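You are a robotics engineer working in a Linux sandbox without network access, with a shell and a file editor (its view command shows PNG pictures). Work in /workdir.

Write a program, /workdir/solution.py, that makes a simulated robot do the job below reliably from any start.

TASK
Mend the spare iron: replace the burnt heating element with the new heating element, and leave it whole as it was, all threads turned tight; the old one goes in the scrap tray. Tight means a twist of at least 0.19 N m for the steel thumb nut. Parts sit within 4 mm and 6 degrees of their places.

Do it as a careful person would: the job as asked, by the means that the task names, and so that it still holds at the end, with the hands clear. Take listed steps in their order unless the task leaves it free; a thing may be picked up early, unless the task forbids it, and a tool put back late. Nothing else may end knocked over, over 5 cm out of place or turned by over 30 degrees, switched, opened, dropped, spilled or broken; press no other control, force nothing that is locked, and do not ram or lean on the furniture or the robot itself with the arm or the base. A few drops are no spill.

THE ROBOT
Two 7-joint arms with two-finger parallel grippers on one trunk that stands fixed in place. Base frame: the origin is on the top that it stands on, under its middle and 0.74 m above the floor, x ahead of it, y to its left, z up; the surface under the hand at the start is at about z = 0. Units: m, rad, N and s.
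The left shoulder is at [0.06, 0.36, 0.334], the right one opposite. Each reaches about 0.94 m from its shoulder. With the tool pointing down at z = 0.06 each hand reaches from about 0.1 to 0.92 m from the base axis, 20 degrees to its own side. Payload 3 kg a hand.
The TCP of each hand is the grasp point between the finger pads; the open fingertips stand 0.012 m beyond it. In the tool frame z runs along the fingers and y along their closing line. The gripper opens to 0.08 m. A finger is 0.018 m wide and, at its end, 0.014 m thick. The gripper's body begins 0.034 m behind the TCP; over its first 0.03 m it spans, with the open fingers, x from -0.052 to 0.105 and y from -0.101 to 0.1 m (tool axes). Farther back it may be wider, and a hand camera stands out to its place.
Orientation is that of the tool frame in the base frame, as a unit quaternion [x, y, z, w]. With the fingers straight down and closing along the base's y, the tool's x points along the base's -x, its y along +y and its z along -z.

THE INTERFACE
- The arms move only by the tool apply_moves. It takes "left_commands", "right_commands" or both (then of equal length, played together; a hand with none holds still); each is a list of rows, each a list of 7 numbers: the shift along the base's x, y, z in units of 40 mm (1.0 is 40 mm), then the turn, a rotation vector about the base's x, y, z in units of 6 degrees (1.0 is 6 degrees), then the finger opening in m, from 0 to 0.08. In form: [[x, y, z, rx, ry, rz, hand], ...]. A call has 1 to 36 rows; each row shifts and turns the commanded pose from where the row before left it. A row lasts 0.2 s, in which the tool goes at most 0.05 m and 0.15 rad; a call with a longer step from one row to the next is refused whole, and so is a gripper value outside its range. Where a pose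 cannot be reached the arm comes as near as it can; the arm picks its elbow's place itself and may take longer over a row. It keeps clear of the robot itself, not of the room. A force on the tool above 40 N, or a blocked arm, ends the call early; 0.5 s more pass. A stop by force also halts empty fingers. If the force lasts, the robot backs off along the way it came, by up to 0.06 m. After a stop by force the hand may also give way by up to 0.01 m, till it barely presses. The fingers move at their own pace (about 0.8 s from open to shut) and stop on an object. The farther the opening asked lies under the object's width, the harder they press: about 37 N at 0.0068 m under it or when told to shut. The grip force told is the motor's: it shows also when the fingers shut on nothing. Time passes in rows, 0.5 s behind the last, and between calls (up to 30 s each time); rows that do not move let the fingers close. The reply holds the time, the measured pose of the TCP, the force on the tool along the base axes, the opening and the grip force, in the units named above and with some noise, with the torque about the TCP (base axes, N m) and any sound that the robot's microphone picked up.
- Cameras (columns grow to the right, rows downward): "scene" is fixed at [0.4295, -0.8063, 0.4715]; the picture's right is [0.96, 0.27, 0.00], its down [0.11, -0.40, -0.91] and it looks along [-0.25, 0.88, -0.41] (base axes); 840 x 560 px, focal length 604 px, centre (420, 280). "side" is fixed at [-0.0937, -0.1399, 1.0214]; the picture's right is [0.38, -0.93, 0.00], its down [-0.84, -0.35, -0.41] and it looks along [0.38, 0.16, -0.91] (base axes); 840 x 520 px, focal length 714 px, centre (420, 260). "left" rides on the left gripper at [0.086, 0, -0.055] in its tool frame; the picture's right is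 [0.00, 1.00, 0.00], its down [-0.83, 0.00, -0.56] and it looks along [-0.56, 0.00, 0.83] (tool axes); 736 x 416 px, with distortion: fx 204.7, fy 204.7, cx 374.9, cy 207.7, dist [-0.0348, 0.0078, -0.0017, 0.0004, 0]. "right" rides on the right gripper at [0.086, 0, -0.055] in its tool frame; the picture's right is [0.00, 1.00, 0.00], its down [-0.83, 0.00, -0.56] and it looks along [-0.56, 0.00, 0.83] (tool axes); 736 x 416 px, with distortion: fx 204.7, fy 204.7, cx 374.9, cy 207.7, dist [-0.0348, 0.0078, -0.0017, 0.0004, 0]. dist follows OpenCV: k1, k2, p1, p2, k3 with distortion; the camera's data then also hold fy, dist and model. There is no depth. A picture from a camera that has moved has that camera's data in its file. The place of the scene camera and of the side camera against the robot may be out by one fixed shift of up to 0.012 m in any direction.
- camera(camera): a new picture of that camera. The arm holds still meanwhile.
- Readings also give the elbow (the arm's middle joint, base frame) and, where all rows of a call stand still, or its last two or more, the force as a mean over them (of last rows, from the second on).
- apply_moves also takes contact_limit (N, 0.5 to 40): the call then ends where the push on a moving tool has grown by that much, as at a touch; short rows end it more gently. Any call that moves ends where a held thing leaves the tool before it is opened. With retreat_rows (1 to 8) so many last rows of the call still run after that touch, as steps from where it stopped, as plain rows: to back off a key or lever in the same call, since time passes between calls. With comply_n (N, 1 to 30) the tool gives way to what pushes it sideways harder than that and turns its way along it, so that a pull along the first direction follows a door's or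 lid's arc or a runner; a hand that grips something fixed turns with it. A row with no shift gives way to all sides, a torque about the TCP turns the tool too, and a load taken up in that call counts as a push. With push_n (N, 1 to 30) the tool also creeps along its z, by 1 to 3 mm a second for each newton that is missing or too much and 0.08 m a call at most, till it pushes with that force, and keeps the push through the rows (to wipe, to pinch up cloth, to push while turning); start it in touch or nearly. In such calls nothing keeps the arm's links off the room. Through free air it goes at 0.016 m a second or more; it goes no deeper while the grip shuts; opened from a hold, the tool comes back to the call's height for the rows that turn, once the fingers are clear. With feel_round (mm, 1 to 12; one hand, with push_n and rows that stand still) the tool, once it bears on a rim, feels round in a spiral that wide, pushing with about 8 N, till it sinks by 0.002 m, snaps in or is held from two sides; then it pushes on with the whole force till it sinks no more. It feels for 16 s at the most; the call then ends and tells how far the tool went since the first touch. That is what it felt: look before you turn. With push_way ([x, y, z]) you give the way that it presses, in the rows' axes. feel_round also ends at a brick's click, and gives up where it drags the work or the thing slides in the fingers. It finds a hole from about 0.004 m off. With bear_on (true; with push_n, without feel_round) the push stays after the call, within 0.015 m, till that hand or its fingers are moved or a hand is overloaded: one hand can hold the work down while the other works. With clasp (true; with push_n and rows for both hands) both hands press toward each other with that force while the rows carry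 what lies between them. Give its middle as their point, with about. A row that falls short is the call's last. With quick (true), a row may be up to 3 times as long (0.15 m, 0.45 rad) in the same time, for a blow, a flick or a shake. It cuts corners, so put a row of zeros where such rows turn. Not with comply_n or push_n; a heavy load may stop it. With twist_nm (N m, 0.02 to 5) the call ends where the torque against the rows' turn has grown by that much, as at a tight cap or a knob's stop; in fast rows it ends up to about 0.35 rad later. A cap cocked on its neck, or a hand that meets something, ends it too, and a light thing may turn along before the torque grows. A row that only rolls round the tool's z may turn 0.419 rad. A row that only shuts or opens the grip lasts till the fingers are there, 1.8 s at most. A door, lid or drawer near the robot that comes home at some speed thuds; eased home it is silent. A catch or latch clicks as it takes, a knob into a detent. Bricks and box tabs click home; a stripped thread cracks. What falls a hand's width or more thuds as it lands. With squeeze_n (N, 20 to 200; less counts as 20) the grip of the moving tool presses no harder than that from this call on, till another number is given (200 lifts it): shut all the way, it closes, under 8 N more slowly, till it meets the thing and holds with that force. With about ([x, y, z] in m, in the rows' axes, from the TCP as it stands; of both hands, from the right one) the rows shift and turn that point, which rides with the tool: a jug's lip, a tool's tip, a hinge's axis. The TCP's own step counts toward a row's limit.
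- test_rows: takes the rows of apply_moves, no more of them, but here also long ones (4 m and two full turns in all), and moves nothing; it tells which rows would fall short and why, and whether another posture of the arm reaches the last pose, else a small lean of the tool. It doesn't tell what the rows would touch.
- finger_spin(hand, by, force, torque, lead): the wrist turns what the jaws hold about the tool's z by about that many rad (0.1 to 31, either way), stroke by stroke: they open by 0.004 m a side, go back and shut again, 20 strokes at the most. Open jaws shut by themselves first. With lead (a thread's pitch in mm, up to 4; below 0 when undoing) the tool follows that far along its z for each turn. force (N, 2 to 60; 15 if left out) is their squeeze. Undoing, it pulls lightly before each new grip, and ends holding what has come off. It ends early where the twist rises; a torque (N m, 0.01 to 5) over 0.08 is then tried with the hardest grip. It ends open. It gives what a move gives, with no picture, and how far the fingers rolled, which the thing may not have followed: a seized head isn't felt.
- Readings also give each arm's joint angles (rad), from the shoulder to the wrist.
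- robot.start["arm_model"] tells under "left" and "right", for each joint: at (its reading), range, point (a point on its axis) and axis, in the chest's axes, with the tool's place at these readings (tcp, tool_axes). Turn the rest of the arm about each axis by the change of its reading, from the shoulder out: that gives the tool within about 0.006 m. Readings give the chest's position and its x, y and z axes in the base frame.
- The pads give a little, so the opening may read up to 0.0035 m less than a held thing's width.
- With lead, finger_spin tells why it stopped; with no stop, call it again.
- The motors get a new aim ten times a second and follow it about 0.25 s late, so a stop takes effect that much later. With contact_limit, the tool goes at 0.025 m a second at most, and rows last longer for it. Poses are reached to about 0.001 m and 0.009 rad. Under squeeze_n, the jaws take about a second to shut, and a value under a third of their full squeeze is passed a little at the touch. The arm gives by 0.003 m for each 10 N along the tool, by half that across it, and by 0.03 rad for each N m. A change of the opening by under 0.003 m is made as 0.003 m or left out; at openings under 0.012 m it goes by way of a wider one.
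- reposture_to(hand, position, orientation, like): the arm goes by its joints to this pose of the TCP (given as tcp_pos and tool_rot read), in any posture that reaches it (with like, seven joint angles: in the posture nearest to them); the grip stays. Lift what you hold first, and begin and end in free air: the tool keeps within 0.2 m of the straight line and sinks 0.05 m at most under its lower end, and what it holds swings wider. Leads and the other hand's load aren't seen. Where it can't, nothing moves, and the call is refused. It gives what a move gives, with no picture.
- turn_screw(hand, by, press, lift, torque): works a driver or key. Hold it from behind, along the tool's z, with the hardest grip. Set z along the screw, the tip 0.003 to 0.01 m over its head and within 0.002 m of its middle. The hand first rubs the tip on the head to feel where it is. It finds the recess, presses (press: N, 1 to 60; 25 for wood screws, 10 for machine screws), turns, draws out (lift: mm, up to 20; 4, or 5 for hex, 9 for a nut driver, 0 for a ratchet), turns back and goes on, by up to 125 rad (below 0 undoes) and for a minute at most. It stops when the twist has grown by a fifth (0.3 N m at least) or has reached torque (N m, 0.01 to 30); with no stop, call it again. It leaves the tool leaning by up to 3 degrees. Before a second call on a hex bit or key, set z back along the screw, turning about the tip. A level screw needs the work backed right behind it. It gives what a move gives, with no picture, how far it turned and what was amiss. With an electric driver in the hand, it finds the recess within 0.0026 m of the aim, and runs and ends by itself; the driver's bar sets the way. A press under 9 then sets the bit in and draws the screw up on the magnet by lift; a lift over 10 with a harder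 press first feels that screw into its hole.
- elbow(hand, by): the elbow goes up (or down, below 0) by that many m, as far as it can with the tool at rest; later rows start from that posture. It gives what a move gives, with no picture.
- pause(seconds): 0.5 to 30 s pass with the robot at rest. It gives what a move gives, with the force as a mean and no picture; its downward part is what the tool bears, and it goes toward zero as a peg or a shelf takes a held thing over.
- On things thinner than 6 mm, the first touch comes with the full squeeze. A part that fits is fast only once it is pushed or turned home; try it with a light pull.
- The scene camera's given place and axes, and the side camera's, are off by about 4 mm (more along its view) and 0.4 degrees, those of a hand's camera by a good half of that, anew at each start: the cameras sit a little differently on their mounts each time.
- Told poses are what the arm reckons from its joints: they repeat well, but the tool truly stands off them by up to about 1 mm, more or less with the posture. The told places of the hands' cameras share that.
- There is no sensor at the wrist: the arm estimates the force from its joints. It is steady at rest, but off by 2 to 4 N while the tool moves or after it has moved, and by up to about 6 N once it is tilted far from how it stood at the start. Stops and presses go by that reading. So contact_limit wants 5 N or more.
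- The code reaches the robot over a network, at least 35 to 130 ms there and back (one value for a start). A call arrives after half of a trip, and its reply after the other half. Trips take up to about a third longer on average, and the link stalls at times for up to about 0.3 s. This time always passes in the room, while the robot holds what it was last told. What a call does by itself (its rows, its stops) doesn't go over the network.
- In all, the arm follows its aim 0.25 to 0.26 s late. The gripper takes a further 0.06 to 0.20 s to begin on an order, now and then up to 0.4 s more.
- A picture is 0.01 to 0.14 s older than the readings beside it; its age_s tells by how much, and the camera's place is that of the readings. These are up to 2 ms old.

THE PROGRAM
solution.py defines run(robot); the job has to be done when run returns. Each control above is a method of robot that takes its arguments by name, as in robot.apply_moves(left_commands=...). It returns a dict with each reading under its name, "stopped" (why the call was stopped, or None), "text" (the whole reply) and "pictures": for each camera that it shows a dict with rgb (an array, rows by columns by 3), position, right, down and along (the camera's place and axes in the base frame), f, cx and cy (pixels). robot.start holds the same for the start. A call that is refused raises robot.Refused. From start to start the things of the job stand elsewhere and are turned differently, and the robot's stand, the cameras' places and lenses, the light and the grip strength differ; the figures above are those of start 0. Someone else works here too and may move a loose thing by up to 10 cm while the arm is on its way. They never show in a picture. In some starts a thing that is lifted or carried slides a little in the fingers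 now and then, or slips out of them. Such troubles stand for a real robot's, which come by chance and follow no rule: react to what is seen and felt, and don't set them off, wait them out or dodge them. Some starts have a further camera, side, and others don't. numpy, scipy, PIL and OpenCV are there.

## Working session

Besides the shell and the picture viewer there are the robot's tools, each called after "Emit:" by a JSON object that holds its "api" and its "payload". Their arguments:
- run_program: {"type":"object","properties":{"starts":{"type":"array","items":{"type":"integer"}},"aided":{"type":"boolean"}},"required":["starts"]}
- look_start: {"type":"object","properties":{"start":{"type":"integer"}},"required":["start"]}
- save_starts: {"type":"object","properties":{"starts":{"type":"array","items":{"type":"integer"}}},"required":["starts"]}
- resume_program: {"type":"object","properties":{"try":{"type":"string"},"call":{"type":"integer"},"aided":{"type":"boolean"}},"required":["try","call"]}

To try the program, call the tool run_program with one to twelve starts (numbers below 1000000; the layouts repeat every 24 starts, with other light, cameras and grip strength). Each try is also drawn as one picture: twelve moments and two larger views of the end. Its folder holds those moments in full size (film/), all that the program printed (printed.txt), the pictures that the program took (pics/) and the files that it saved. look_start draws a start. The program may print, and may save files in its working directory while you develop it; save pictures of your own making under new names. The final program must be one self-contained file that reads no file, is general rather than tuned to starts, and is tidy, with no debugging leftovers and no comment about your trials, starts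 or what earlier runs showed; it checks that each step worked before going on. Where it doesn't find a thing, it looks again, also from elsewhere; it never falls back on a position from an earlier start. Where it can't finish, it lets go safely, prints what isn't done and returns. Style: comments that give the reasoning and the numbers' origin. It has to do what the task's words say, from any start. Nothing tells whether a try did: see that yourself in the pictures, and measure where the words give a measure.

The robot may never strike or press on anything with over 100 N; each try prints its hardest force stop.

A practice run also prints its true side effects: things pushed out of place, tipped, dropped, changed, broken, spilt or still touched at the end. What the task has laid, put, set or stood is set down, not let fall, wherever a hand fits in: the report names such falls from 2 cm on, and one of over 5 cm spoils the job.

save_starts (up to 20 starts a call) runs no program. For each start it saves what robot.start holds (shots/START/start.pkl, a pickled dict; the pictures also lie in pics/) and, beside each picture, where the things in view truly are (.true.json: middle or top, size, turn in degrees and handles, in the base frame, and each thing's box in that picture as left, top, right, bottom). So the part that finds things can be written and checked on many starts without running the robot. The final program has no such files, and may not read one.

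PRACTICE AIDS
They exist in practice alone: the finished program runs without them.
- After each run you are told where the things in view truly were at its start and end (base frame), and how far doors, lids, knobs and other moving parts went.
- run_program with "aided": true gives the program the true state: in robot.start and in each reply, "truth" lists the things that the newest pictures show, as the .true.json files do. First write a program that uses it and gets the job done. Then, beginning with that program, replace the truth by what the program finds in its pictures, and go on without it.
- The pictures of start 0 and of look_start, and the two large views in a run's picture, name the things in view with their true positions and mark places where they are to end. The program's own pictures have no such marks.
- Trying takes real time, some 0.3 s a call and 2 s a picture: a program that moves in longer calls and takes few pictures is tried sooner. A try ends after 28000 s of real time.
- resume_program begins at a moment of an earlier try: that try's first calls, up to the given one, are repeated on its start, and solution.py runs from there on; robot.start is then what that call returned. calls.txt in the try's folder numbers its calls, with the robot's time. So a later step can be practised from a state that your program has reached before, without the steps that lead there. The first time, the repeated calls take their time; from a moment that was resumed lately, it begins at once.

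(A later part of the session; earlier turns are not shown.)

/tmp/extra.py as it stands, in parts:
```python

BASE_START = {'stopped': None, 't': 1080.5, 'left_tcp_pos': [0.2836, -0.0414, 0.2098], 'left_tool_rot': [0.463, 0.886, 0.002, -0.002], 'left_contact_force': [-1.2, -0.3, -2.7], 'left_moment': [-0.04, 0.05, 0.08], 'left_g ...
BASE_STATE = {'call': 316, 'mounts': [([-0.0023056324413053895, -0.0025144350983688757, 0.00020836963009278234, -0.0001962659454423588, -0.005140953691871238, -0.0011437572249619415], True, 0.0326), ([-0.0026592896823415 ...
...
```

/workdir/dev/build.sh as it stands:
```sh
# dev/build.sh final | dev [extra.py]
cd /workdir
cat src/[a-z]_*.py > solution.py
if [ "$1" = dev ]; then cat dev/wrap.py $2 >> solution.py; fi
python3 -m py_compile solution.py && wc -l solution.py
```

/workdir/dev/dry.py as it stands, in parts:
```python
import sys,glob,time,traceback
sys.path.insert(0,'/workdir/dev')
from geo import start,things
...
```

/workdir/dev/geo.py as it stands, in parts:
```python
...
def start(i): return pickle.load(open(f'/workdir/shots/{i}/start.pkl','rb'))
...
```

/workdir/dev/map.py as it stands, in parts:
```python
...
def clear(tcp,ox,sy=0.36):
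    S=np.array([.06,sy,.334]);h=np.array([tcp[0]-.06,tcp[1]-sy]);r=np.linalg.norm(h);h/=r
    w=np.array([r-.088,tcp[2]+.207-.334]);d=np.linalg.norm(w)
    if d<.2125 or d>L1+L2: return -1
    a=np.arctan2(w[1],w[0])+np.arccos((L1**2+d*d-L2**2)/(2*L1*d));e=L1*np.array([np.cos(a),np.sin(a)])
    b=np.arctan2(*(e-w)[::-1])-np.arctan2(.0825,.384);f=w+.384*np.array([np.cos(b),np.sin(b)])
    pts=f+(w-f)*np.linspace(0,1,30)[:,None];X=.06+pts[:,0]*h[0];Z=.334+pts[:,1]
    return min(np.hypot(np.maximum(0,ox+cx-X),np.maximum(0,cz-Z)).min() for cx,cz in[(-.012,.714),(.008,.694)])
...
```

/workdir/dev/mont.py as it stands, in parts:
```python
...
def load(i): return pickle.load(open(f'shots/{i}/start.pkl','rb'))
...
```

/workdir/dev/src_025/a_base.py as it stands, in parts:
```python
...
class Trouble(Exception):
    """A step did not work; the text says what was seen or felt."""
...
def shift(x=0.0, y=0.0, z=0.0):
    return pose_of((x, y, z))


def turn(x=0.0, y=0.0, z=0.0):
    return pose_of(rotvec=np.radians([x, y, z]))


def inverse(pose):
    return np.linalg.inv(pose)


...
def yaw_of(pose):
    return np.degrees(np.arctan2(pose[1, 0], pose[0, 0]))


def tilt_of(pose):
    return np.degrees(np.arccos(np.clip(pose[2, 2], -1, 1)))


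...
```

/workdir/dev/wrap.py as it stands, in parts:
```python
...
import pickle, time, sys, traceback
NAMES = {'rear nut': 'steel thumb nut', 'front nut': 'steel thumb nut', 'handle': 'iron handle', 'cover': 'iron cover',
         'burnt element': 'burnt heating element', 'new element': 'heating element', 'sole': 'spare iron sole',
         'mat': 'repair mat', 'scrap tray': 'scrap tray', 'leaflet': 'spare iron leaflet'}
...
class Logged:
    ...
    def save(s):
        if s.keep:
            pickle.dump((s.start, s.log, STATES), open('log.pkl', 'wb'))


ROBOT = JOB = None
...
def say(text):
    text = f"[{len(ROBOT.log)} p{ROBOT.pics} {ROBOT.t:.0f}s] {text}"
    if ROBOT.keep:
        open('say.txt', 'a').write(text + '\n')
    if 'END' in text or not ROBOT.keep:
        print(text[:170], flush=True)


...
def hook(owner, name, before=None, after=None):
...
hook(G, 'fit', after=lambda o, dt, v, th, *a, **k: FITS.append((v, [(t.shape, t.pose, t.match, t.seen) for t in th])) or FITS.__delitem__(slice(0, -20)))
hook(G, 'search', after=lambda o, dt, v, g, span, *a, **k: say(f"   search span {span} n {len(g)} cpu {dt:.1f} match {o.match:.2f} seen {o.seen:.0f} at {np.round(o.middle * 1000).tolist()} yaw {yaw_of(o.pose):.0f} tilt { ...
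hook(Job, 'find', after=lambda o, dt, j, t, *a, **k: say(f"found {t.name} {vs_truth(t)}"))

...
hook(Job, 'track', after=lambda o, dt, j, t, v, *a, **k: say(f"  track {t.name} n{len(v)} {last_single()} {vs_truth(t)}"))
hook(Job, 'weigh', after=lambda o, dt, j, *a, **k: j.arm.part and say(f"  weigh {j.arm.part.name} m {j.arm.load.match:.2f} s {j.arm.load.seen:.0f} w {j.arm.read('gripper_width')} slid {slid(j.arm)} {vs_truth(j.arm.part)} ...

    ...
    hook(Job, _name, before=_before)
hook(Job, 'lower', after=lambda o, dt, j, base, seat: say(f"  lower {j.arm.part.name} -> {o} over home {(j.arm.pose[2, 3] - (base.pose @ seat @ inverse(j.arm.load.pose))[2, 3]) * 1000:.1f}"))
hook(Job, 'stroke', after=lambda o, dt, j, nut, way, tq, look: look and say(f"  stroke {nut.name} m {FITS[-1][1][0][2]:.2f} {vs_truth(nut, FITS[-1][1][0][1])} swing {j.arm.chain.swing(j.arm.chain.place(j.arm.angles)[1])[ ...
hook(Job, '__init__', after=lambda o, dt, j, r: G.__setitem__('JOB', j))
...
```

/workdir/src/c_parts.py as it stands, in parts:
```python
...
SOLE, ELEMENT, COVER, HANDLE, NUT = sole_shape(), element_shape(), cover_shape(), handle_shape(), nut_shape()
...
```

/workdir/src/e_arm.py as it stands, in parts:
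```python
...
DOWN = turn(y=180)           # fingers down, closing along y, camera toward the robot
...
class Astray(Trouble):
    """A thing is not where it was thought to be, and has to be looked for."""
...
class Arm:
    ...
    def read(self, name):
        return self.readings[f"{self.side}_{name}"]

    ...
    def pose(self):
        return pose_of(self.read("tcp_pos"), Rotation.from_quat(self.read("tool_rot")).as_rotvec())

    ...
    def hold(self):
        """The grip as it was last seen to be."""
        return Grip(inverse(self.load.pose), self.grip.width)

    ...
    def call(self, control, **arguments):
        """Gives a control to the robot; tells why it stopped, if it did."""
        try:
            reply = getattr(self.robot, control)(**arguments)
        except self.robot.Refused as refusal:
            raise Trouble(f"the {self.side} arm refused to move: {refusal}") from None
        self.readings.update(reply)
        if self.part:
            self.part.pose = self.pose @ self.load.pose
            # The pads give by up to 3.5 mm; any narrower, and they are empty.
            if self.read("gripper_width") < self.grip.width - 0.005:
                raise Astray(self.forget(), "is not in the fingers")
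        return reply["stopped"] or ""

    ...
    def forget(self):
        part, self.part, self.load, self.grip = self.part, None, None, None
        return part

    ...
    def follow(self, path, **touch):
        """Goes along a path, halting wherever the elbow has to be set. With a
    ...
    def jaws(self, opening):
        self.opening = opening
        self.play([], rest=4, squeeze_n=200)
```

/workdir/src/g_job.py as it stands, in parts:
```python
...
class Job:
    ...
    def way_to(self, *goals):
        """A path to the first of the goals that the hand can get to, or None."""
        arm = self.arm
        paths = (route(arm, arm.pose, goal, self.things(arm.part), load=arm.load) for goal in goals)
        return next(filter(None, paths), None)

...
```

```bash
cd /workdir/dev; python3 - <<'E'
s=open('wrap.py').read()
a=s.index("hook(Job, 'lower'");b=s.index("hook(Job, 'stroke'")
s=s[:a]+'''for _name in ('slip_on', 'set_down'):
    hook(Job, _name, after=lambda o, dt, j, *a, _name=_name: say(f"  {_name} {j.arm.part.name} -> {o} over home {(j.arm.pose[2, 3] - ((a[0].pose if a[1:] else j.sole.pose) @ a[-1] @ inverse(j.arm.load.pose))[2, 3]) * 1000:.1f} tilt {tilt_of(a[-1]):.0f}"))
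'''+s[b:]
s=s.replace('''hook(Job, 'weigh', after=lambda o, dt, j, *a, **k: j.arm.part and say(f"  weigh {j.arm.part.name} m {j.arm.load.match:.2f} s''','''CLIMBS = []
hook(G, 'climb', after=lambda o, dt, *a: CLIMBS.append(o))
hook(Job, 'weigh', before=lambda j: CLIMBS.clear(), after=lambda o, dt, j, *a, **k: j.arm.part and say(f"  weigh {j.arm.part.name} {'SLID ' if j.arm.load in CLIMBS else ''}m {j.arm.load.match:.2f} c {'/'.join(f'{c.match:.2f}' for c in CLIMBS)} s''')
s=s.replace('''hook(G, 'search', after=lambda o, dt, v, g, span, *a, **k: say(''','''hook(G, 'search', after=lambda o, dt, v, g, span, *a, **k: (span > 0.01 or o.match > 0.5) and say(''')
s=s.replace("hook(Job, 'find', after","hook(Job, 'put', before=lambda j, *a: ROBOT.save())\nhook(Job, 'find', after")
open('wrap.py','w').write(s)
E
python3 - <<'E'
import sys;sys.path.insert(0,'/workdir/dev')
from geo import start
import numpy as np
for i in range(24): print(i,start(i)['left_tcp_pos'],end='; ')
E
cat > x3.py <<'E'


# ---- practice only: let parts go in mid-air, to try finding and standing up fallen parts
DROPS = {4: ['rear nut', 'rear nut', 'front nut', 'front nut', 'handle'],
         8: ['rear nut', 'front nut', 'handle', 'handle'],
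         10: ['handle', 'cover', 'burnt element', 'new element'],
         12: ['rear nut', 'rear nut', 'rear nut', 'front nut', 'handle']}
SIGNS = @@
_put, _mend, _bring = Job.put, Job.mend, Job.bring


def mend(j):
    i = [k for k, v in SIGNS.items() if np.abs(np.subtract(v, j.start['left_tcp_pos'])).max() < 0.002]
    j.drops = list(DROPS[i[0]]) if i else None
    j.rng = np.random.default_rng(i[0] if i else 0)
    say(f"drops {j.drops}")
    _mend(j)


def put(j, goals):
    arm = j.arm
    if j.drops and j.drops[0] == arm.part.name and arm.grip in arm.part.grips:
        j.drops.pop(0)
        a, b = arm.pose, goals[0][0].pose @ goals[0][1] @ arm.hold.pose
        if np.linalg.norm((a - b)[:2, 3]) < 0.2:
            a = j.sole.pose @ shift(z=0.15)
        for _ in range(30):
            p = a[:3, 3] + (b - a)[:3, 3] * j.rng.uniform(0.45, 1.0) + j.rng.normal(size=3) * 0.02
            lean = j.rng.choice([-1, 1]) * j.rng.uniform(25, 50) * (1 if arm.part.shape in (NUT, HANDLE) else 0.2)
            yaw = yaw_of(arm.pose @ DOWN)
            path = j.way_to(shift(p[0], p[1], j.rng.uniform(0.13, 0.19)) @ turn(z=yaw) @ (turn(x=lean * 0.8) if arm.part.shape is HANDLE else turn(y=lean)) @ DOWN)
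            if path:
                break
        arm.follow(path)
        part = arm.forget()
        arm.jaws(0.05)
        say(f"DROPPED {part.name} lean {lean:.0f} from {np.round(part.middle, 3)}")
        raise Astray(part, "is not in the fingers")
    return _put(j, goals)


def bring(j, part, goals, near):
    _bring(j, part, goals, near)
    if j.drops == []:
        raise Trouble("experiment over")


Job.put, Job.mend, Job.bring = put, mend, bring
E
python3 - <<'E'
import sys;sys.path.insert(0,'/workdir/dev')
from geo import start
s=open('/workdir/dev/x3.py').read().replace('@@',repr({i:[float(x) for x in start(i)['left_tcp_pos']] for i in (4,8,10,12)}));open('/workdir/dev/x3.py','w').write(s)
E
sh build.sh dev /workdir/dev/x3.py; rm -rf src_027; cp -r ../src src_027
```

```text
0 [0.3971, 0.1032, 0.3725]; 1 [0.4073, 0.0513, 0.3408]; 2 [0.4653, 0.1374, 0.3987]; 3 [0.4051, 0.0688, 0.3591]; 4 [0.4626, 0.1467, 0.3244]; 5 [0.5295, 0.1248, 0.3111]; 6 [0.5796, 0.2162, 0.329]; 7 [0.4101, -0.0123, 0.3834]; 8 [0.4107, -0.001, 0.2985]; 9 [0.408, 0.0448, 0.3823]; 10 [0.4095, 0.0338, 0.3283]; 11 [0.41, 0.0213, 0.3848]; 12 [0.3984, 0.0996, 0.405]; 13 [0.4027, 0.0808, 0.3726]; 14 [0.4737, 0.1046, 0.3307]; 15 [0.4488, 0.1852, 0.3533]; 16 [0.5268, 0.1385, 0.3274]; 17 [0.4558, 0.1658, 0.3494]; 18 [0.5082, 0.2325, 0.3084]; 19 [0.4628, 0.1444, 0.3655]; 20 [0.4777, 0.0847, 0.3325]; 21 [0.4584, 0.1604, 0.3148]; 22 [0.4784, 0.0802, 0.3823]; 23 [0.4712, 0.115, 0.298]; 1819 solution.py
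```

Emit:
{"api": "run_program", "payload": {"starts": [2,9,7,20,13,15,16,19,4,8,10,12], "aided": true}}

```text
start 2: the program ran to its end; ended at 2075 s after 632 calls; force stops 0; side effects: none; picture: runs/027_start2/film.png
truly, at the start (base frame, m): heating element middle [0.346, -0.301, 0.019], turned 67.0 degrees; iron cover middle [0.285, -0.047, 0.044], turned -90.0 degrees; iron handle middle [0.285, -0.041, 0.089], turned -90.0 degrees; steel thumb nut middle [0.285, 0.008, 0.134], turned -90.0 degrees; steel thumb nut middle [0.285, -0.09, 0.134], turned -90.0 degrees; scrap top [0.343, 0.261, 0.004], turned -111.0 degrees; spare iron leaflet middle [0.585, -0.05, 0.133], turned -90.0 degrees; spare part board middle [0.322, -0.309, 0.004], turned -98.0 degrees; scrap tray middle [0.343, 0.261, 0.015], turned -111.0 degrees; olive t-shirt middle [0.422, -0.546, 0.049], its own corners (two of the hem, then the upper outer ends) [[0.44, -0.625, 0.006], [0.411, -0.53, 0.005], [0.531, -0.617, 0.017], [0.366, -0.61, 0.005]], the middle of its top edge [0.46, -0.463, 0.011], 11% lying open; spare iron sole middle [0.285, -0.05, 0.074], turned -90.0 degrees; repair mat middle [0.285, -0.05, 0.008], turned -90.0 degrees; tee tub middle [0.44, -0.545, 0.04], turned -90.0 degrees
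truly, at the end (base frame, m): heating element middle [0.285, -0.036, 0.029], turned -89.0 degrees; iron cover middle [0.285, -0.045, 0.044], turned -89.0 degrees; iron handle middle [0.284, -0.039, 0.089], turned -89.0 degrees; steel thumb nut middle [0.283, 0.01, 0.134], turned 138.0 degrees; steel thumb nut middle [0.285, -0.088, 0.134], turned 19.0 degrees; burnt heating element middle [0.339, 0.249, 0.015], turned -111.0 degrees; scrap top [0.343, 0.261, 0.004], turned -111.0 degrees; pressing cloth middle [0.217, -0.563, 0.023], its own corners [[0.17, -0.641, 0.026], [0.27, -0.636, 0.01], [0.263, -0.489, 0.03], [0.129, -0.504, 0.029]], 31% lying open; cloth dish middle [0.22, -0.57, 0.013], turned -90.0 degrees; olive t-shirt middle [0.422, -0.546, 0.049], its own corners (two of the hem, then the upper outer ends) [[0.44, -0.625, 0.006], [0.411, -0.53, 0.005], [0.531, -0.617, 0.017], [0.366, -0.61, 0.005]], the middle of its top edge [0.46, -0.463, 0.011], 11% lying open; tee tub middle [0.44, -0.545, 0.04], turned -90.0 degrees; spare part board middle [0.322, -0.309, 0.004], turned -98.0 degrees
[632 p156 2075s] END cpu 131 real 3705

start 9: the program ran to its end; ended at 1909 s after 582 calls; force stops 0; side effects: none; picture: runs/027_start9/film.png
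truly, at the start (base frame, m): heating element middle [0.309, -0.298, 0.019], turned -176.0 degrees; iron cover middle [0.235, -0.097, 0.044], turned -90.0 degrees; iron handle middle [0.235, -0.091, 0.089], turned -90.0 degrees; steel thumb nut middle [0.235, -0.042, 0.134], turned -90.0 degrees; steel thumb nut middle [0.235, -0.14, 0.134], turned -90.0 degrees; scrap top [0.279, 0.185, 0.004], turned -89.0 degrees; spare iron leaflet middle [0.512, -0.187, 0.133], turned -91.0 degrees; spare part board middle [0.315, -0.36, 0.004], turned -90.0 degrees; olive t-shirt middle [0.373, -0.596, 0.049], its own corners (two of the hem, then the upper outer ends) [[0.39, -0.675, 0.006], [0.361, -0.58, 0.005], [0.481, -0.667, 0.017], [0.317, -0.66, 0.005]], the middle of its top edge [0.41, -0.513, 0.011], 11% lying open; tee tub middle [0.39, -0.595, 0.04], turned -90.0 degrees; scrap tray middle [0.279, 0.185, 0.015], turned -89.0 degrees; spare iron sole middle [0.235, -0.1, 0.074], turned -90.0 degrees; repair mat middle [0.235, -0.1, 0.008], turned -90.0 degrees
truly, at the end (base frame, m): heating element middle [0.233, -0.087, 0.029], turned -90.0 degrees; iron cover middle [0.234, -0.096, 0.044], turned -91.0 degrees; iron handle middle [0.233, -0.09, 0.089], turned -90.0 degrees; steel thumb nut middle [0.234, -0.041, 0.134], turned -35.0 degrees; steel thumb nut middle [0.233, -0.139, 0.134], turned 20.0 degrees; burnt heating element middle [0.278, 0.172, 0.015], turned -89.0 degrees; scrap top [0.279, 0.185, 0.004], turned -89.0 degrees; olive t-shirt middle [0.373, -0.596, 0.049], its own corners (two of the hem, then the upper outer ends) [[0.39, -0.675, 0.006], [0.361, -0.58, 0.005], [0.481, -0.667, 0.017], [0.317, -0.66, 0.005]], the middle of its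 top edge [0.41, -0.513, 0.011], 11% lying open; pressing cloth middle [0.168, -0.613, 0.023], its own corners [[0.121, -0.691, 0.026], [0.22, -0.686, 0.01], [0.213, -0.539, 0.03], [0.079, -0.554, 0.029]], 31% lying open; tee tub middle [0.39, -0.595, 0.04], turned -90.0 degrees; cloth dish middle [0.17, -0.62, 0.013], turned -90.0 degrees; spare part board middle [0.315, -0.36, 0.004], turned -90.0 degrees
[582 p146 1908s] END cpu 118 real 3297

start 7: the program ran to its end; ended at 1799 s after 502 calls; force stops 0; side effects: pressed on job shelves with the arm or base; picture: runs/027_start7/film.png
truly, at the start (base frame, m): heating element middle [0.226, -0.447, 0.019], turned -175.0 degrees; iron cover middle [0.235, -0.147, 0.044], turned -90.0 degrees; iron handle middle [0.235, -0.141, 0.089], turned -90.0 degrees; steel thumb nut middle [0.235, -0.092, 0.134], turned -90.0 degrees; steel thumb nut middle [0.235, -0.19, 0.134], turned -90.0 degrees; scrap top [0.347, 0.156, 0.004], turned -91.0 degrees; spare part board middle [0.253, -0.412, 0.004], turned -83.0 degrees; olive t-shirt middle [0.373, -0.646, 0.049], its own corners (two of the hem, then the upper outer ends) [[0.39, -0.725, 0.006], [0.361, -0.63, 0.005], [0.481, -0.717, 0.017], [0.317, -0.71, 0.005]], the middle of its top edge [0.41, -0.563, 0.011], 11% lying open; spare iron leaflet middle [0.505, -0.214, 0.133], turned -87.0 degrees; tee tub middle [0.39, -0.645, 0.04], turned -90.0 degrees; pressing cloth middle [0.168, -0.663, 0.023], its own corners [[0.121, -0.741, 0.026], [0.22, -0.736, 0.01], [0.213, -0.589, 0.03], [0.079, -0.604, 0.029]], 31% lying open; scrap tray middle [0.347, 0.156, 0.015], turned -91.0 degrees; spare iron sole middle [0.235, -0.15, 0.074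], turned -90.0 degrees; cloth dish middle [0.17, -0.67, 0.013], turned -90.0 degrees; repair mat middle [0.235, -0.15, 0.008], turned -90.0 degrees
truly, at the end (base frame, m): heating element middle [0.234, -0.135, 0.029], turned -89.0 degrees; iron cover middle [0.235, -0.144, 0.044], turned -90.0 degrees; iron handle middle [0.234, -0.139, 0.089], turned -90.0 degrees; steel thumb nut middle [0.398, 0.333, 0.009], turned -90.0 degrees; steel thumb nut middle [0.224, 0.068, 0.009], turned 71.0 degrees; burnt heating element middle [0.347, 0.144, 0.015], turned -91.0 degrees; scrap top [0.347, 0.156, 0.004], turned -91.0 degrees; olive t-shirt middle [0.373, -0.646, 0.049], its own corners (two of the hem, then the upper outer ends) [[0.39, -0.725, 0.006], [0.361, -0.63, 0.005], [0.481, -0.717, 0.017], [0.317, -0.71, 0.005]], the middle of its top edge [0.41, -0.563, 0.011], 11% lying open; scrap tray middle [0.347, 0.156, 0.015], turned -91.0 degrees; pressing cloth middle [0.168, -0.663, 0.023], its own corners [[0.121, -0.741, 0.026], [0.22, -0.736, 0.01], [0.213, -0.589, 0.03], [0.079, -0.604, 0.029]], 31% lying open; tee tub middle [0.39, -0.645, 0.04], turned -90.0 degrees; cloth dish middle [0.17, -0.67, 0.013], turned -90.0 degrees; spare iron sole middle [0.234, -0.148, 0.074], turned -89.0 degrees; repair mat middle [0.235, -0.149, 0.008], turned -90.0 degrees; spare part board middle [0.253, -0.412, 0.004], turned -83.0 degrees; spare iron leaflet middle [0.505, -0.214, 0.133], turned -87.0 degrees
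truly, parts that move: door lever turns from 0 (shut) to 40 (open) degrees: -0 at the start, -0 to -0 on the way, -0 at the end
The iron is not mended: the left hand did not get to [ 0.235 -0.187  0.178] stopped in row 4 (left hand): the arm was blocked (forearm on something outside); the commanded pose is now the measured one.
[502 p115 1799s] END cpu 97 real 2995

start 20: the program ran to its end; ended at 2002 s after 667 calls; force stops 0; side effects: none; picture: runs/027_start20/film.png
truly, at the start (base frame, m): heating element middle [0.274, -0.383, 0.017], turned 155.0 degrees; iron cover middle [0.285, -0.097, 0.044], turned -90.0 degrees; iron handle middle [0.285, -0.091, 0.089], turned -90.0 degrees; steel thumb nut middle [0.285, -0.042, 0.134], turned -90.0 degrees; steel thumb nut middle [0.285, -0.14, 0.134], turned -90.0 degrees; scrap top [0.368, 0.173, 0.004], turned -94.0 degrees; spare iron leaflet middle [0.573, -0.125, 0.133], turned -87.0 degrees; spare part board middle [0.365, -0.36, 0.004], turned -90.0 degrees; scrap tray middle [0.368, 0.173, 0.015], turned -94.0 degrees; olive t-shirt middle [0.423, -0.596, 0.049], its own corners (two of the hem, then the upper outer ends) [[0.44, -0.675, 0.006], [0.411, -0.58, 0.005], [0.531, -0.667, 0.017], [0.367, -0.66, 0.005]], the middle of its top edge [0.46, -0.513, 0.011], 11% lying open; tee tub middle [0.44, -0.595, 0.04], turned -90.0 degrees; spare iron sole middle [0.285, -0.1, 0.074], turned -90.0 degrees; repair mat middle [0.285, -0.1, 0.008], turned -90.0 degrees
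truly, at the end (base frame, m): heating element middle [0.284, -0.089, 0.029], turned -90.0 degrees; iron cover middle [0.284, -0.097, 0.044], turned -91.0 degrees; iron handle middle [0.283, -0.091, 0.089], turned -90.0 degrees; steel thumb nut middle [0.284, -0.042, 0.134], turned -51.0 degrees; steel thumb nut middle [0.283, -0.14, 0.134], turned 136.0 degrees; burnt heating element middle [0.367, 0.16, 0.015], turned -94.0 degrees; scrap top [0.368, 0.173, 0.004], turned -94.0 degrees; pressing cloth middle [0.218, -0.613, 0.023], its own corners [[0.171, -0.691, 0.026], [0.27, -0.686, 0.01], [0.263, -0.538, 0.03], [0.129, -0.554, 0.029]], 31% lying open; cloth dish middle [0.22, -0.62, 0.013], turned -90.0 degrees; olive t-shirt middle [0.423, -0.596, 0.049], its own corners (two of the hem, then the upper outer ends) [[0.44, -0.675, 0.006], [0.411, -0.58, 0.005], [0.531, -0.667, 0.017], [0.367, -0.66, 0.005]], the middle of its top edge [0.46, -0.513, 0.011], 11% lying open; tee tub middle [0.44, -0.595, 0.04], turned -90.0 degrees; spare part board middle [0.365, -0.36, 0.004], turned -90.0 degrees
truly, parts that move: door lever turns from 0 (shut) to 40 (open) degrees: -0 at the start, -0 to -0 on the way, -0 at the end
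[667 p161 2002s] END cpu 178 real 3483

start 13: the program ran to its end; ended at 1223 s after 402 calls; force stops 0; side effects: none; picture: runs/027_start13/film.png
truly, at the start (base frame, m): heating element middle [0.246, -0.296, 0.019], turned -99.0 degrees; iron cover middle [0.235, -0.047, 0.044], turned -90.0 degrees; iron handle middle [0.235, -0.041, 0.089], turned -90.0 degrees; steel thumb nut middle [0.235, 0.008, 0.134], turned -90.0 degrees; steel thumb nut middle [0.235, -0.09, 0.134], turned -90.0 degrees; scrap top [0.267, 0.233, 0.004], turned -105.0 degrees; spare iron leaflet middle [0.515, -0.05, 0.133], turned -94.0 degrees; spare part board middle [0.296, -0.311, 0.004], turned -94.0 degrees; spare iron sole middle [0.235, -0.05, 0.074], turned -90.0 degrees; repair mat middle [0.235, -0.05, 0.008], turned -90.0 degrees; scrap tray middle [0.267, 0.233, 0.015], turned -105.0 degrees; olive t-shirt middle [0.373, -0.546, 0.049], its own corners (two of the hem, then the upper outer ends) [[0.39, -0.625, 0.006], [0.361, -0.53, 0.005], [0.481, -0.617, 0.017], [0.317, -0.61, 0.005]], the middle of its top edge [0.41, -0.463, 0.011], 11% lying open; tee tub middle [0.39, -0.545, 0.04], turned -90.0 degrees
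truly, at the end (base frame, m): heating element middle [0.234, -0.039, 0.029], turned -90.0 degrees; iron cover middle [0.235, -0.047, 0.044], turned -90.0 degrees; iron handle middle [0.234, -0.041, 0.089], turned -90.0 degrees; steel thumb nut middle [0.403, 0.355, 0.009], turned -28.0 degrees; steel thumb nut middle [0.354, 0.161, 0.009], turned 31.0 degrees; burnt heating element middle [0.263, 0.22, 0.015], turned -105.0 degrees; scrap top [0.267, 0.233, 0.004], turned -105.0 degrees; spare iron sole middle [0.234, -0.05, 0.074], turned -90.0 degrees; repair mat middle [0.235, -0.05, 0.008], turned -90.0 degrees; olive t-shirt middle [0.373, -0.546, 0.049], its own corners (two of the hem, then the upper outer ends) [[0.39, -0.625, 0.006], [0.361, -0.53, 0.005], [0.481, -0.617, 0.017], [0.317, -0.61, 0.005]], the middle of its top edge [0.41, -0.463, 0.011], 11% lying open; spare iron leaflet middle [0.515, -0.05, 0.133], turned -94.0 degrees; pressing cloth middle [0.168, -0.563, 0.023], its own corners [[0.121, -0.641, 0.026], [0.22, -0.636, 0.01], [0.213, -0.489, 0.03], [0.079, -0.504, 0.029]], 31% lying open; cloth dish middle [0.17, -0.57, 0.013], turned -90.0 degrees; tee tub middle [0.39, -0.545, 0.04], turned -90.0 degrees; scrap tray middle [0.267, 0.233, 0.015], turned -105.0 degrees; spare part board middle [0.296, -0.311, 0.004], turned -94.0 degrees
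The iron is not mended: neither hand can take the front nut where it lies.
[402 p95 1223s] END cpu 102 real 2140

start 15: the program ran to its end; ended at 2218 s after 673 calls; force stops 0; side effects: none; picture: runs/027_start15/film.png
truly, at the start (base frame, m): heating element middle [0.27, -0.302, 0.019], turned 165.0 degrees; iron cover middle [0.285, -0.047, 0.044], turned -90.0 degrees; iron handle middle [0.285, -0.041, 0.089], turned -90.0 degrees; steel thumb nut middle [0.285, 0.008, 0.134], turned -90.0 degrees; steel thumb nut middle [0.285, -0.09, 0.134], turned -90.0 degrees; scrap top [0.327, 0.27, 0.004], turned -92.0 degrees; spare iron leaflet middle [0.563, -0.096, 0.133], turned -91.0 degrees; scrap tray middle [0.327, 0.27, 0.015], turned -92.0 degrees; spare part board middle [0.302, -0.312, 0.004], turned -108.0 degrees; spare iron sole middle [0.285, -0.05, 0.074], turned -90.0 degrees; olive t-shirt middle [0.423, -0.546, 0.049], its own corners (two of the hem, then the upper outer ends) [[0.44, -0.625, 0.006], [0.411, -0.53, 0.005], [0.531, -0.617, 0.017], [0.367, -0.61, 0.005]], the middle of its top edge [0.46, -0.463, 0.011], 11% lying open; repair mat middle [0.285, -0.05, 0.008], turned -90.0 degrees
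truly, at the end (base frame, m): heating element middle [0.284, -0.036, 0.029], turned -90.0 degrees; iron cover middle [0.285, -0.045, 0.044], turned -90.0 degrees; iron handle middle [0.284, -0.039, 0.089], turned -90.0 degrees; steel thumb nut middle [0.284, 0.01, 0.134], turned -67.0 degrees; steel thumb nut middle [0.283, -0.088, 0.134], turned -138.0 degrees; burnt heating element middle [0.328, 0.256, 0.015], turned -92.0 degrees; scrap top [0.327, 0.27, 0.004], turned -92.0 degrees; pressing cloth middle [0.218, -0.563, 0.023], its own corners [[0.171, -0.641, 0.026], [0.27, -0.636, 0.01], [0.263, -0.488, 0.03], [0.129, -0.504, 0.029]], 31% lying open; cloth dish middle [0.22, -0.57, 0.013], turned -90.0 degrees; olive t-shirt middle [0.423, -0.546, 0.049], its own corners (two of the hem, then the upper outer ends) [[0.44, -0.625, 0.006], [0.411, -0.53, 0.005], [0.531, -0.617, 0.017], [0.367, -0.61, 0.005]], the middle of its top edge [0.46, -0.463, 0.011], 11% lying open; tee tub middle [0.44, -0.545, 0.04], turned -90.0 degrees; spare part board middle [0.303, -0.312, 0.004], turned -108.0 degrees; scrap tray middle [0.327, 0.27, 0.015], turned -92.0 degrees
[673 p164 2218s] END cpu 132 real 3981

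start 16: the program ran to its end; ended at 1979 s after 589 calls; force stops 0; side effects: none; picture: runs/027_start16/film.png
truly, at the start (base frame, m): heating element middle [0.32, -0.266, 0.019], turned -163.0 degrees; iron cover middle [0.335, -0.047, 0.044], turned -90.0 degrees; iron handle middle [0.335, -0.041, 0.089], turned -90.0 degrees; steel thumb nut middle [0.335, 0.008, 0.134], turned -90.0 degrees; steel thumb nut middle [0.335, -0.09, 0.134], turned -90.0 degrees; scrap top [0.401, 0.241, 0.004], turned -77.0 degrees; spare iron leaflet middle [0.616, -0.045, 0.133], turned -94.0 degrees; olive t-shirt middle [0.472, -0.546, 0.049], its own corners (two of the hem, then the upper outer ends) [[0.49, -0.625, 0.006], [0.461, -0.53, 0.005], [0.581, -0.617, 0.017], [0.416, -0.61, 0.005]], the middle of its top edge [0.51, -0.463, 0.011], 11% lying open; spare part board middle [0.411, -0.305, 0.004], turned -84.0 degrees; scrap tray middle [0.401, 0.241, 0.015], turned -77.0 degrees; tee tub middle [0.49, -0.545, 0.04], turned -90.0 degrees; spare iron sole middle [0.335, -0.05, 0.074], turned -90.0 degrees; repair mat middle [0.335, -0.05, 0.008], turned -90.0 degrees
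truly, at the end (base frame, m): heating element middle [0.333, -0.038, 0.029], turned -89.0 degrees; iron cover middle [0.333, -0.047, 0.044], turned -90.0 degrees; iron handle middle [0.334, -0.042, 0.089], turned -89.0 degrees; steel thumb nut middle [0.333, 0.008, 0.134], turned -54.0 degrees; steel thumb nut middle [0.334, -0.09, 0.134], turned 20.0 degrees; burnt heating element middle [0.404, 0.228, 0.015], turned -78.0 degrees; scrap top [0.401, 0.241, 0.004], turned -77.0 degrees; pressing cloth middle [0.267, -0.563, 0.023], its own corners [[0.22, -0.641, 0.026], [0.32, -0.636, 0.01], [0.313, -0.489, 0.03], [0.179, -0.504, 0.029]], 31% lying open; cloth dish middle [0.27, -0.57, 0.013], turned -90.0 degrees; olive t-shirt middle [0.472, -0.546, 0.049], its own corners (two of the hem, then the upper outer ends) [[0.49, -0.625, 0.006], [0.461, -0.53, 0.005], [0.581, -0.617, 0.017], [0.416, -0.61, 0.005]], the middle of its top edge [0.51, -0.463, 0.011], 11% lying open; tee tub middle [0.49, -0.545, 0.04], turned -90.0 degrees; spare part board middle [0.411, -0.305, 0.004], turned -84.0 degrees
[589 p150 1979s] END cpu 118 real 3484

start 19: the program ran to its end; ended at 913 s after 218 calls; force stops 0; side effects: none; picture: runs/027_start19/film.png
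truly, at the start (base frame, m): heating element middle [0.335, -0.264, 0.019], turned 172.0 degrees; iron cover middle [0.235, -0.047, 0.044], turned -90.0 degrees; iron handle middle [0.235, -0.041, 0.089], turned -90.0 degrees; steel thumb nut middle [0.235, 0.008, 0.134], turned -90.0 degrees; steel thumb nut middle [0.235, -0.09, 0.134], turned -90.0 degrees; scrap top [0.274, 0.255, 0.004], turned -88.0 degrees; spare iron leaflet middle [0.535, -0.05, 0.133], turned -90.0 degrees; spare part board middle [0.317, -0.311, 0.004], turned -87.0 degrees; scrap tray middle [0.274, 0.255, 0.015], turned -88.0 degrees; olive t-shirt middle [0.373, -0.546, 0.049], its own corners (two of the hem, then the upper outer ends) [[0.39, -0.625, 0.006], [0.361, -0.53, 0.005], [0.481, -0.617, 0.017], [0.317, -0.61, 0.005]], the middle of its top edge [0.41, -0.463, 0.011], 11% lying open
truly, at the end (base frame, m): heating element middle [0.335, -0.264, 0.019], turned 172.0 degrees; iron cover middle [0.235, -0.046, 0.044], turned -90.0 degrees; iron handle middle [0.234, -0.04, 0.089], turned -90.0 degrees; steel thumb nut middle [0.563, 0.371, 0.009], turned -30.0 degrees; steel thumb nut middle [0.406, -0.057, 0.009], turned 28.0 degrees; scrap top [0.274, 0.255, 0.004], turned -88.0 degrees; spare iron sole middle [0.235, -0.049, 0.074], turned -90.0 degrees; repair mat middle [0.235, -0.05, 0.008], turned -90.0 degrees; olive t-shirt middle [0.373, -0.546, 0.049], its own corners (two of the hem, then the upper outer ends) [[0.39, -0.625, 0.006], [0.361, -0.53, 0.005], [0.481, -0.617, 0.017], [0.317, -0.61, 0.005]], the middle of its top edge [0.41, -0.463, 0.011], 11% lying open; pressing cloth middle [0.168, -0.563, 0.023], its own corners [[0.121, -0.641, 0.026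], [0.22, -0.636, 0.01], [0.213, -0.489, 0.03], [0.079, -0.504, 0.029]], 31% lying open; cloth dish middle [0.17, -0.57, 0.013], turned -90.0 degrees; tee tub middle [0.39, -0.545, 0.04], turned -90.0 degrees; scrap tray middle [0.274, 0.255, 0.015], turned -88.0 degrees; spare iron leaflet middle [0.535, -0.05, 0.133], turned -90.0 degrees; spare part board middle [0.317, -0.311, 0.004], turned -87.0 degrees
The iron is not mended: neither hand can take the front nut where it lies.
[218 p46 913s] END cpu 83 real 1701

start 4: the program ran to its end; ended at 700 s after 192 calls; force stops 0; side effects: none; picture: runs/027_start4/film.png
truly, at the start (base frame, m): heating element middle [0.272, -0.273, 0.019], turned -160.0 degrees; iron cover middle [0.235, -0.047, 0.044], turned -90.0 degrees; iron handle middle [0.235, -0.041, 0.089], turned -90.0 degrees; steel thumb nut middle [0.235, 0.008, 0.134], turned -90.0 degrees; steel thumb nut middle [0.235, -0.09, 0.134], turned -90.0 degrees; scrap top [0.263, 0.222, 0.004], turned -85.0 degrees; spare iron leaflet middle [0.512, 0.009, 0.133], turned -85.0 degrees; scrap tray middle [0.263, 0.222, 0.015], turned -85.0 degrees; spare part board middle [0.304, -0.317, 0.004], turned -89.0 degrees; spare iron sole middle [0.235, -0.05, 0.074], turned -90.0 degrees; olive t-shirt middle [0.373, -0.546, 0.049], its own corners (two of the hem, then the upper outer ends) [[0.39, -0.625, 0.006], [0.361, -0.53, 0.005], [0.481, -0.617, 0.017], [0.317, -0.61, 0.005]], the middle of its top edge [0.41, -0.463, 0.011], 11% lying open; repair mat middle [0.235, -0.05, 0.008], turned -90.0 degrees
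truly, at the end (base frame, m): heating element middle [0.272, -0.273, 0.019], turned -160.0 degrees; iron cover middle [0.235, -0.047, 0.044], turned -90.0 degrees; iron handle middle [0.235, -0.041, 0.089], turned -90.0 degrees; steel thumb nut middle [0.159, 0.431, 0.009], turned 163.0 degrees; steel thumb nut middle [0.235, -0.09, 0.134], turned -90.0 degrees; scrap top [0.26, 0.223, 0.004], turned -84.0 degrees; olive t-shirt middle [0.373, -0.546, 0.049], its own corners (two of the hem, then the upper outer ends) [[0.39, -0.625, 0.006], [0.361, -0.53, 0.005], [0.481, -0.617, 0.017], [0.317, -0.61, 0.005]], the middle of its top edge [0.41, -0.463, 0.011], 11% lying open; pressing cloth middle [0.168, -0.563, 0.023], its own corners [[0.121, -0.641, 0.026], [0.22, -0.636, 0.01], [0.213, -0.489, 0.03], [0.079, -0.504, 0.029]], 31% lying open; cloth dish middle [0.17, -0.57, 0.013], turned -90.0 degrees; scrap tray middle [0.26, 0.223, 0.015], turned -84.0 degrees; tee tub middle [0.39, -0.545, 0.04], turned -90.0 degrees; spare part board middle [0.304, -0.317, 0.004], turned -89.0 degrees; spare iron leaflet middle [0.512, 0.009, 0.133], turned -85.0 degrees
The iron is not mended: neither hand can take the rear nut where it lies.
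[192 p42 700s] END cpu 119 real 1217

start 8: the program ran to its end; ended at 590 s after 123 calls; force stops 0; side effects: none; picture: runs/027_start8/film.png
truly, at the start (base frame, m): heating element middle [0.234, -0.344, 0.019], turned -151.0 degrees; iron cover middle [0.235, -0.097, 0.044], turned -90.0 degrees; iron handle middle [0.235, -0.091, 0.089], turned -90.0 degrees; steel thumb nut middle [0.235, -0.042, 0.134], turned -90.0 degrees; steel thumb nut middle [0.235, -0.14, 0.134], turned -90.0 degrees; scrap top [0.268, 0.196, 0.004], turned -79.0 degrees; spare iron leaflet middle [0.5, -0.114, 0.133], turned -90.0 degrees; spare iron sole middle [0.235, -0.1, 0.074], turned -90.0 degrees; repair mat middle [0.235, -0.1, 0.008], turned -90.0 degrees; olive t-shirt middle [0.373, -0.596, 0.049], its own corners (two of the hem, then the upper outer ends) [[0.39, -0.675, 0.006], [0.361, -0.58, 0.005], [0.481, -0.667, 0.017], [0.317, -0.66, 0.005]], the middle of its top edge [0.41, -0.513, 0.011], 11% lying open; scrap tray middle [0.268, 0.196, 0.015], turned -79.0 degrees; tee tub middle [0.39, -0.595, 0.04], turned -90.0 degrees; spare part board middle [0.297, -0.358, 0.004], turned -79.0 degrees
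truly, at the end (base frame, m): heating element middle [0.234, -0.344, 0.019], turned -151.0 degrees; iron cover middle [0.235, -0.096, 0.044], turned -90.0 degrees; iron handle middle [0.234, -0.091, 0.089], turned -90.0 degrees; steel thumb nut middle [0.359, 0.068, 0.012], turned -180.0 degrees; steel thumb nut middle [0.235, -0.14, 0.134], turned -90.0 degrees; scrap top [0.266, 0.195, 0.004], turned -79.0 degrees; spare iron sole middle [0.234, -0.1, 0.074], turned -90.0 degrees; olive t-shirt middle [0.373, -0.596, 0.049], its own corners (two of the hem, then the upper outer ends) [[0.39, -0.675, 0.006], [0.361, -0.58, 0.005], [0.481, -0.667, 0.017], [0.317, -0.66, 0.005]], the middle of its top edge [0.41, -0.513, 0.011], 11% lying open; repair mat middle [0.235, -0.1, 0.008], turned -90.0 degrees; pressing cloth middle [0.168, -0.613, 0.023], its own corners [[0.121, -0.691, 0.026], [0.22, -0.686, 0.01], [0.213, -0.539, 0.03], [0.079, -0.554, 0.029]], 31% lying open; tee tub middle [0.39, -0.595, 0.04], turned -90.0 degrees; cloth dish middle [0.17, -0.62, 0.013], turned -90.0 degrees; scrap tray middle [0.266, 0.195, 0.015], turned -79.0 degrees; spare iron leaflet middle [0.5, -0.114, 0.133], turned -90.0 degrees; spare part board middle [0.297, -0.358, 0.004], turned -79.0 degrees
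The iron is not mended: neither hand can take the rear nut where it lies.
[123 p29 590s] END cpu 105 real 1119

start 10: the program ran to its end; ended at 1496 s after 455 calls; force stops 0; side effects: none; picture: runs/027_start10/film.png
truly, at the start (base frame, m): heating element middle [0.378, -0.287, 0.016], turned -86.0 degrees; iron cover middle [0.235, -0.097, 0.044], turned -90.0 degrees; iron handle middle [0.235, -0.091, 0.089], turned -90.0 degrees; steel thumb nut middle [0.235, -0.042, 0.134], turned -90.0 degrees; steel thumb nut middle [0.235, -0.14, 0.134], turned -90.0 degrees; scrap top [0.316, 0.186, 0.004], turned -105.0 degrees; spare iron leaflet middle [0.535, -0.1, 0.133], turned -90.0 degrees; scrap tray middle [0.316, 0.186, 0.015], turned -105.0 degrees; spare iron sole middle [0.235, -0.1, 0.074], turned -90.0 degrees; repair mat middle [0.235, -0.1, 0.008], turned -90.0 degrees; spare part board middle [0.315, -0.36, 0.004], turned -90.0 degrees; olive t-shirt middle [0.373, -0.596, 0.049], its own corners (two of the hem, then the upper outer ends) [[0.39, -0.675, 0.006], [0.361, -0.58, 0.005], [0.481, -0.667, 0.017], [0.317, -0.66, 0.005]], the middle of its top edge [0.41, -0.513, 0.011], 11% lying open; tee tub middle [0.39, -0.595, 0.04], turned -90.0 degrees
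truly, at the end (base frame, m): heating element middle [0.254, -0.36, 0.013], turned -90.0 degrees; iron cover middle [0.503, 0.228, 0.026], turned -135.0 degrees; iron handle middle [0.385, 0.409, 0.037], turned 0.0 degrees; steel thumb nut middle [0.489, 0.348, 0.009], turned -17.0 degrees; steel thumb nut middle [0.443, 0.318, 0.009], turned -169.0 degrees; burnt heating element middle [0.301, 0.178, 0.015], turned -102.0 degrees; scrap top [0.303, 0.191, 0.004], turned -102.0 degrees; spare part board middle [0.315, -0.36, 0.004], turned -90.0 degrees; olive t-shirt middle [0.373, -0.596, 0.049], its own corners (two of the hem, then the upper outer ends) [[0.39, -0.675, 0.006], [0.361, -0.58, 0.005], [0.481, -0.667, 0.017], [0.317, -0.66, 0.005]], the middle of its top edge [0.41, -0.513, 0.011], 11% lying open; pressing cloth middle [0.168, -0.613, 0.023], its own corners [[0.121, -0.691, 0.026], [0.22, -0.686, 0.01], [0.213, -0.539, 0.03], [0.079, -0.554, 0.029]], 31% lying open; tee tub middle [0.39, -0.595, 0.04], turned -90.0 degrees; cloth dish middle [0.17, -0.62, 0.013], turned -90.0 degrees; repair mat middle [0.235, -0.1, 0.008], turned -90.0 degrees; spare iron sole middle [0.235, -0.1, 0.075], turned -90.0 degrees; spare iron leaflet middle [0.54, -0.103, 0.133], turned -91.0 degrees
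The iron is not mended: the new element does not go where it belongs.
[455 p116 1496s] END cpu 221 real 2575

start 12: the program ran to its end; ended at 524 s after 153 calls; force stops 0; side effects: none; picture: runs/027_start12/film.png
truly, at the start (base frame, m): heating element middle [0.278, -0.325, 0.019], turned -56.0 degrees; iron cover middle [0.235, -0.047, 0.044], turned -90.0 degrees; iron handle middle [0.235, -0.041, 0.089], turned -90.0 degrees; steel thumb nut middle [0.235, 0.008, 0.134], turned -90.0 degrees; steel thumb nut middle [0.235, -0.09, 0.134], turned -90.0 degrees; scrap top [0.325, 0.269, 0.004], turned -101.0 degrees; spare iron leaflet middle [0.502, -0.138, 0.133], turned -87.0 degrees; spare part board middle [0.303, -0.308, 0.004], turned -97.0 degrees; scrap tray middle [0.325, 0.269, 0.015], turned -101.0 degrees; spare iron sole middle [0.235, -0.05, 0.074], turned -90.0 degrees; olive t-shirt middle [0.373, -0.546, 0.049], its own corners (two of the hem, then the upper outer ends) [[0.39, -0.625, 0.006], [0.361, -0.53, 0.005], [0.481, -0.617, 0.017], [0.317, -0.61, 0.005]], the middle of its top edge [0.41, -0.463, 0.011], 11% lying open
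truly, at the end (base frame, m): heating element middle [0.278, -0.325, 0.019], turned -56.0 degrees; iron cover middle [0.235, -0.047, 0.044], turned -90.0 degrees; iron handle middle [0.235, -0.041, 0.089], turned -90.0 degrees; steel thumb nut middle [0.384, 0.058, 0.012], turned -175.0 degrees; steel thumb nut middle [0.235, -0.09, 0.134], turned -90.0 degrees; scrap top [0.325, 0.269, 0.004], turned -101.0 degrees; spare iron sole middle [0.235, -0.05, 0.074], turned -90.0 degrees; repair mat middle [0.235, -0.05, 0.008], turned -90.0 degrees; olive t-shirt middle [0.373, -0.546, 0.049], its own corners (two of the hem, then the upper outer ends) [[0.39, -0.625, 0.006], [0.361, -0.53, 0.005], [0.481, -0.617, 0.017], [0.317, -0.61, 0.005]], the middle of its top edge [0.41, -0.463, 0.011], 11% lying open; pressing cloth middle [0.168, -0.563, 0.023], its own corners [[0.121, -0.641, 0.026], [0.22, -0.636, 0.01], [0.213, -0.489, 0.03], [0.079, -0.504, 0.029]], 31% lying open; spare iron leaflet middle [0.502, -0.138, 0.133], turned -87.0 degrees; cloth dish middle [0.17, -0.57, 0.013], turned -90.0 degrees; tee tub middle [0.39, -0.545, 0.04], turned -90.0 degrees; scrap tray middle [0.325, 0.269, 0.015], turned -101.0 degrees; spare part board middle [0.303, -0.308, 0.004], turned -97.0 degrees
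The iron is not mended: neither hand can take the rear nut where it lies.
[153 p29 524s] END cpu 50 real 979
```

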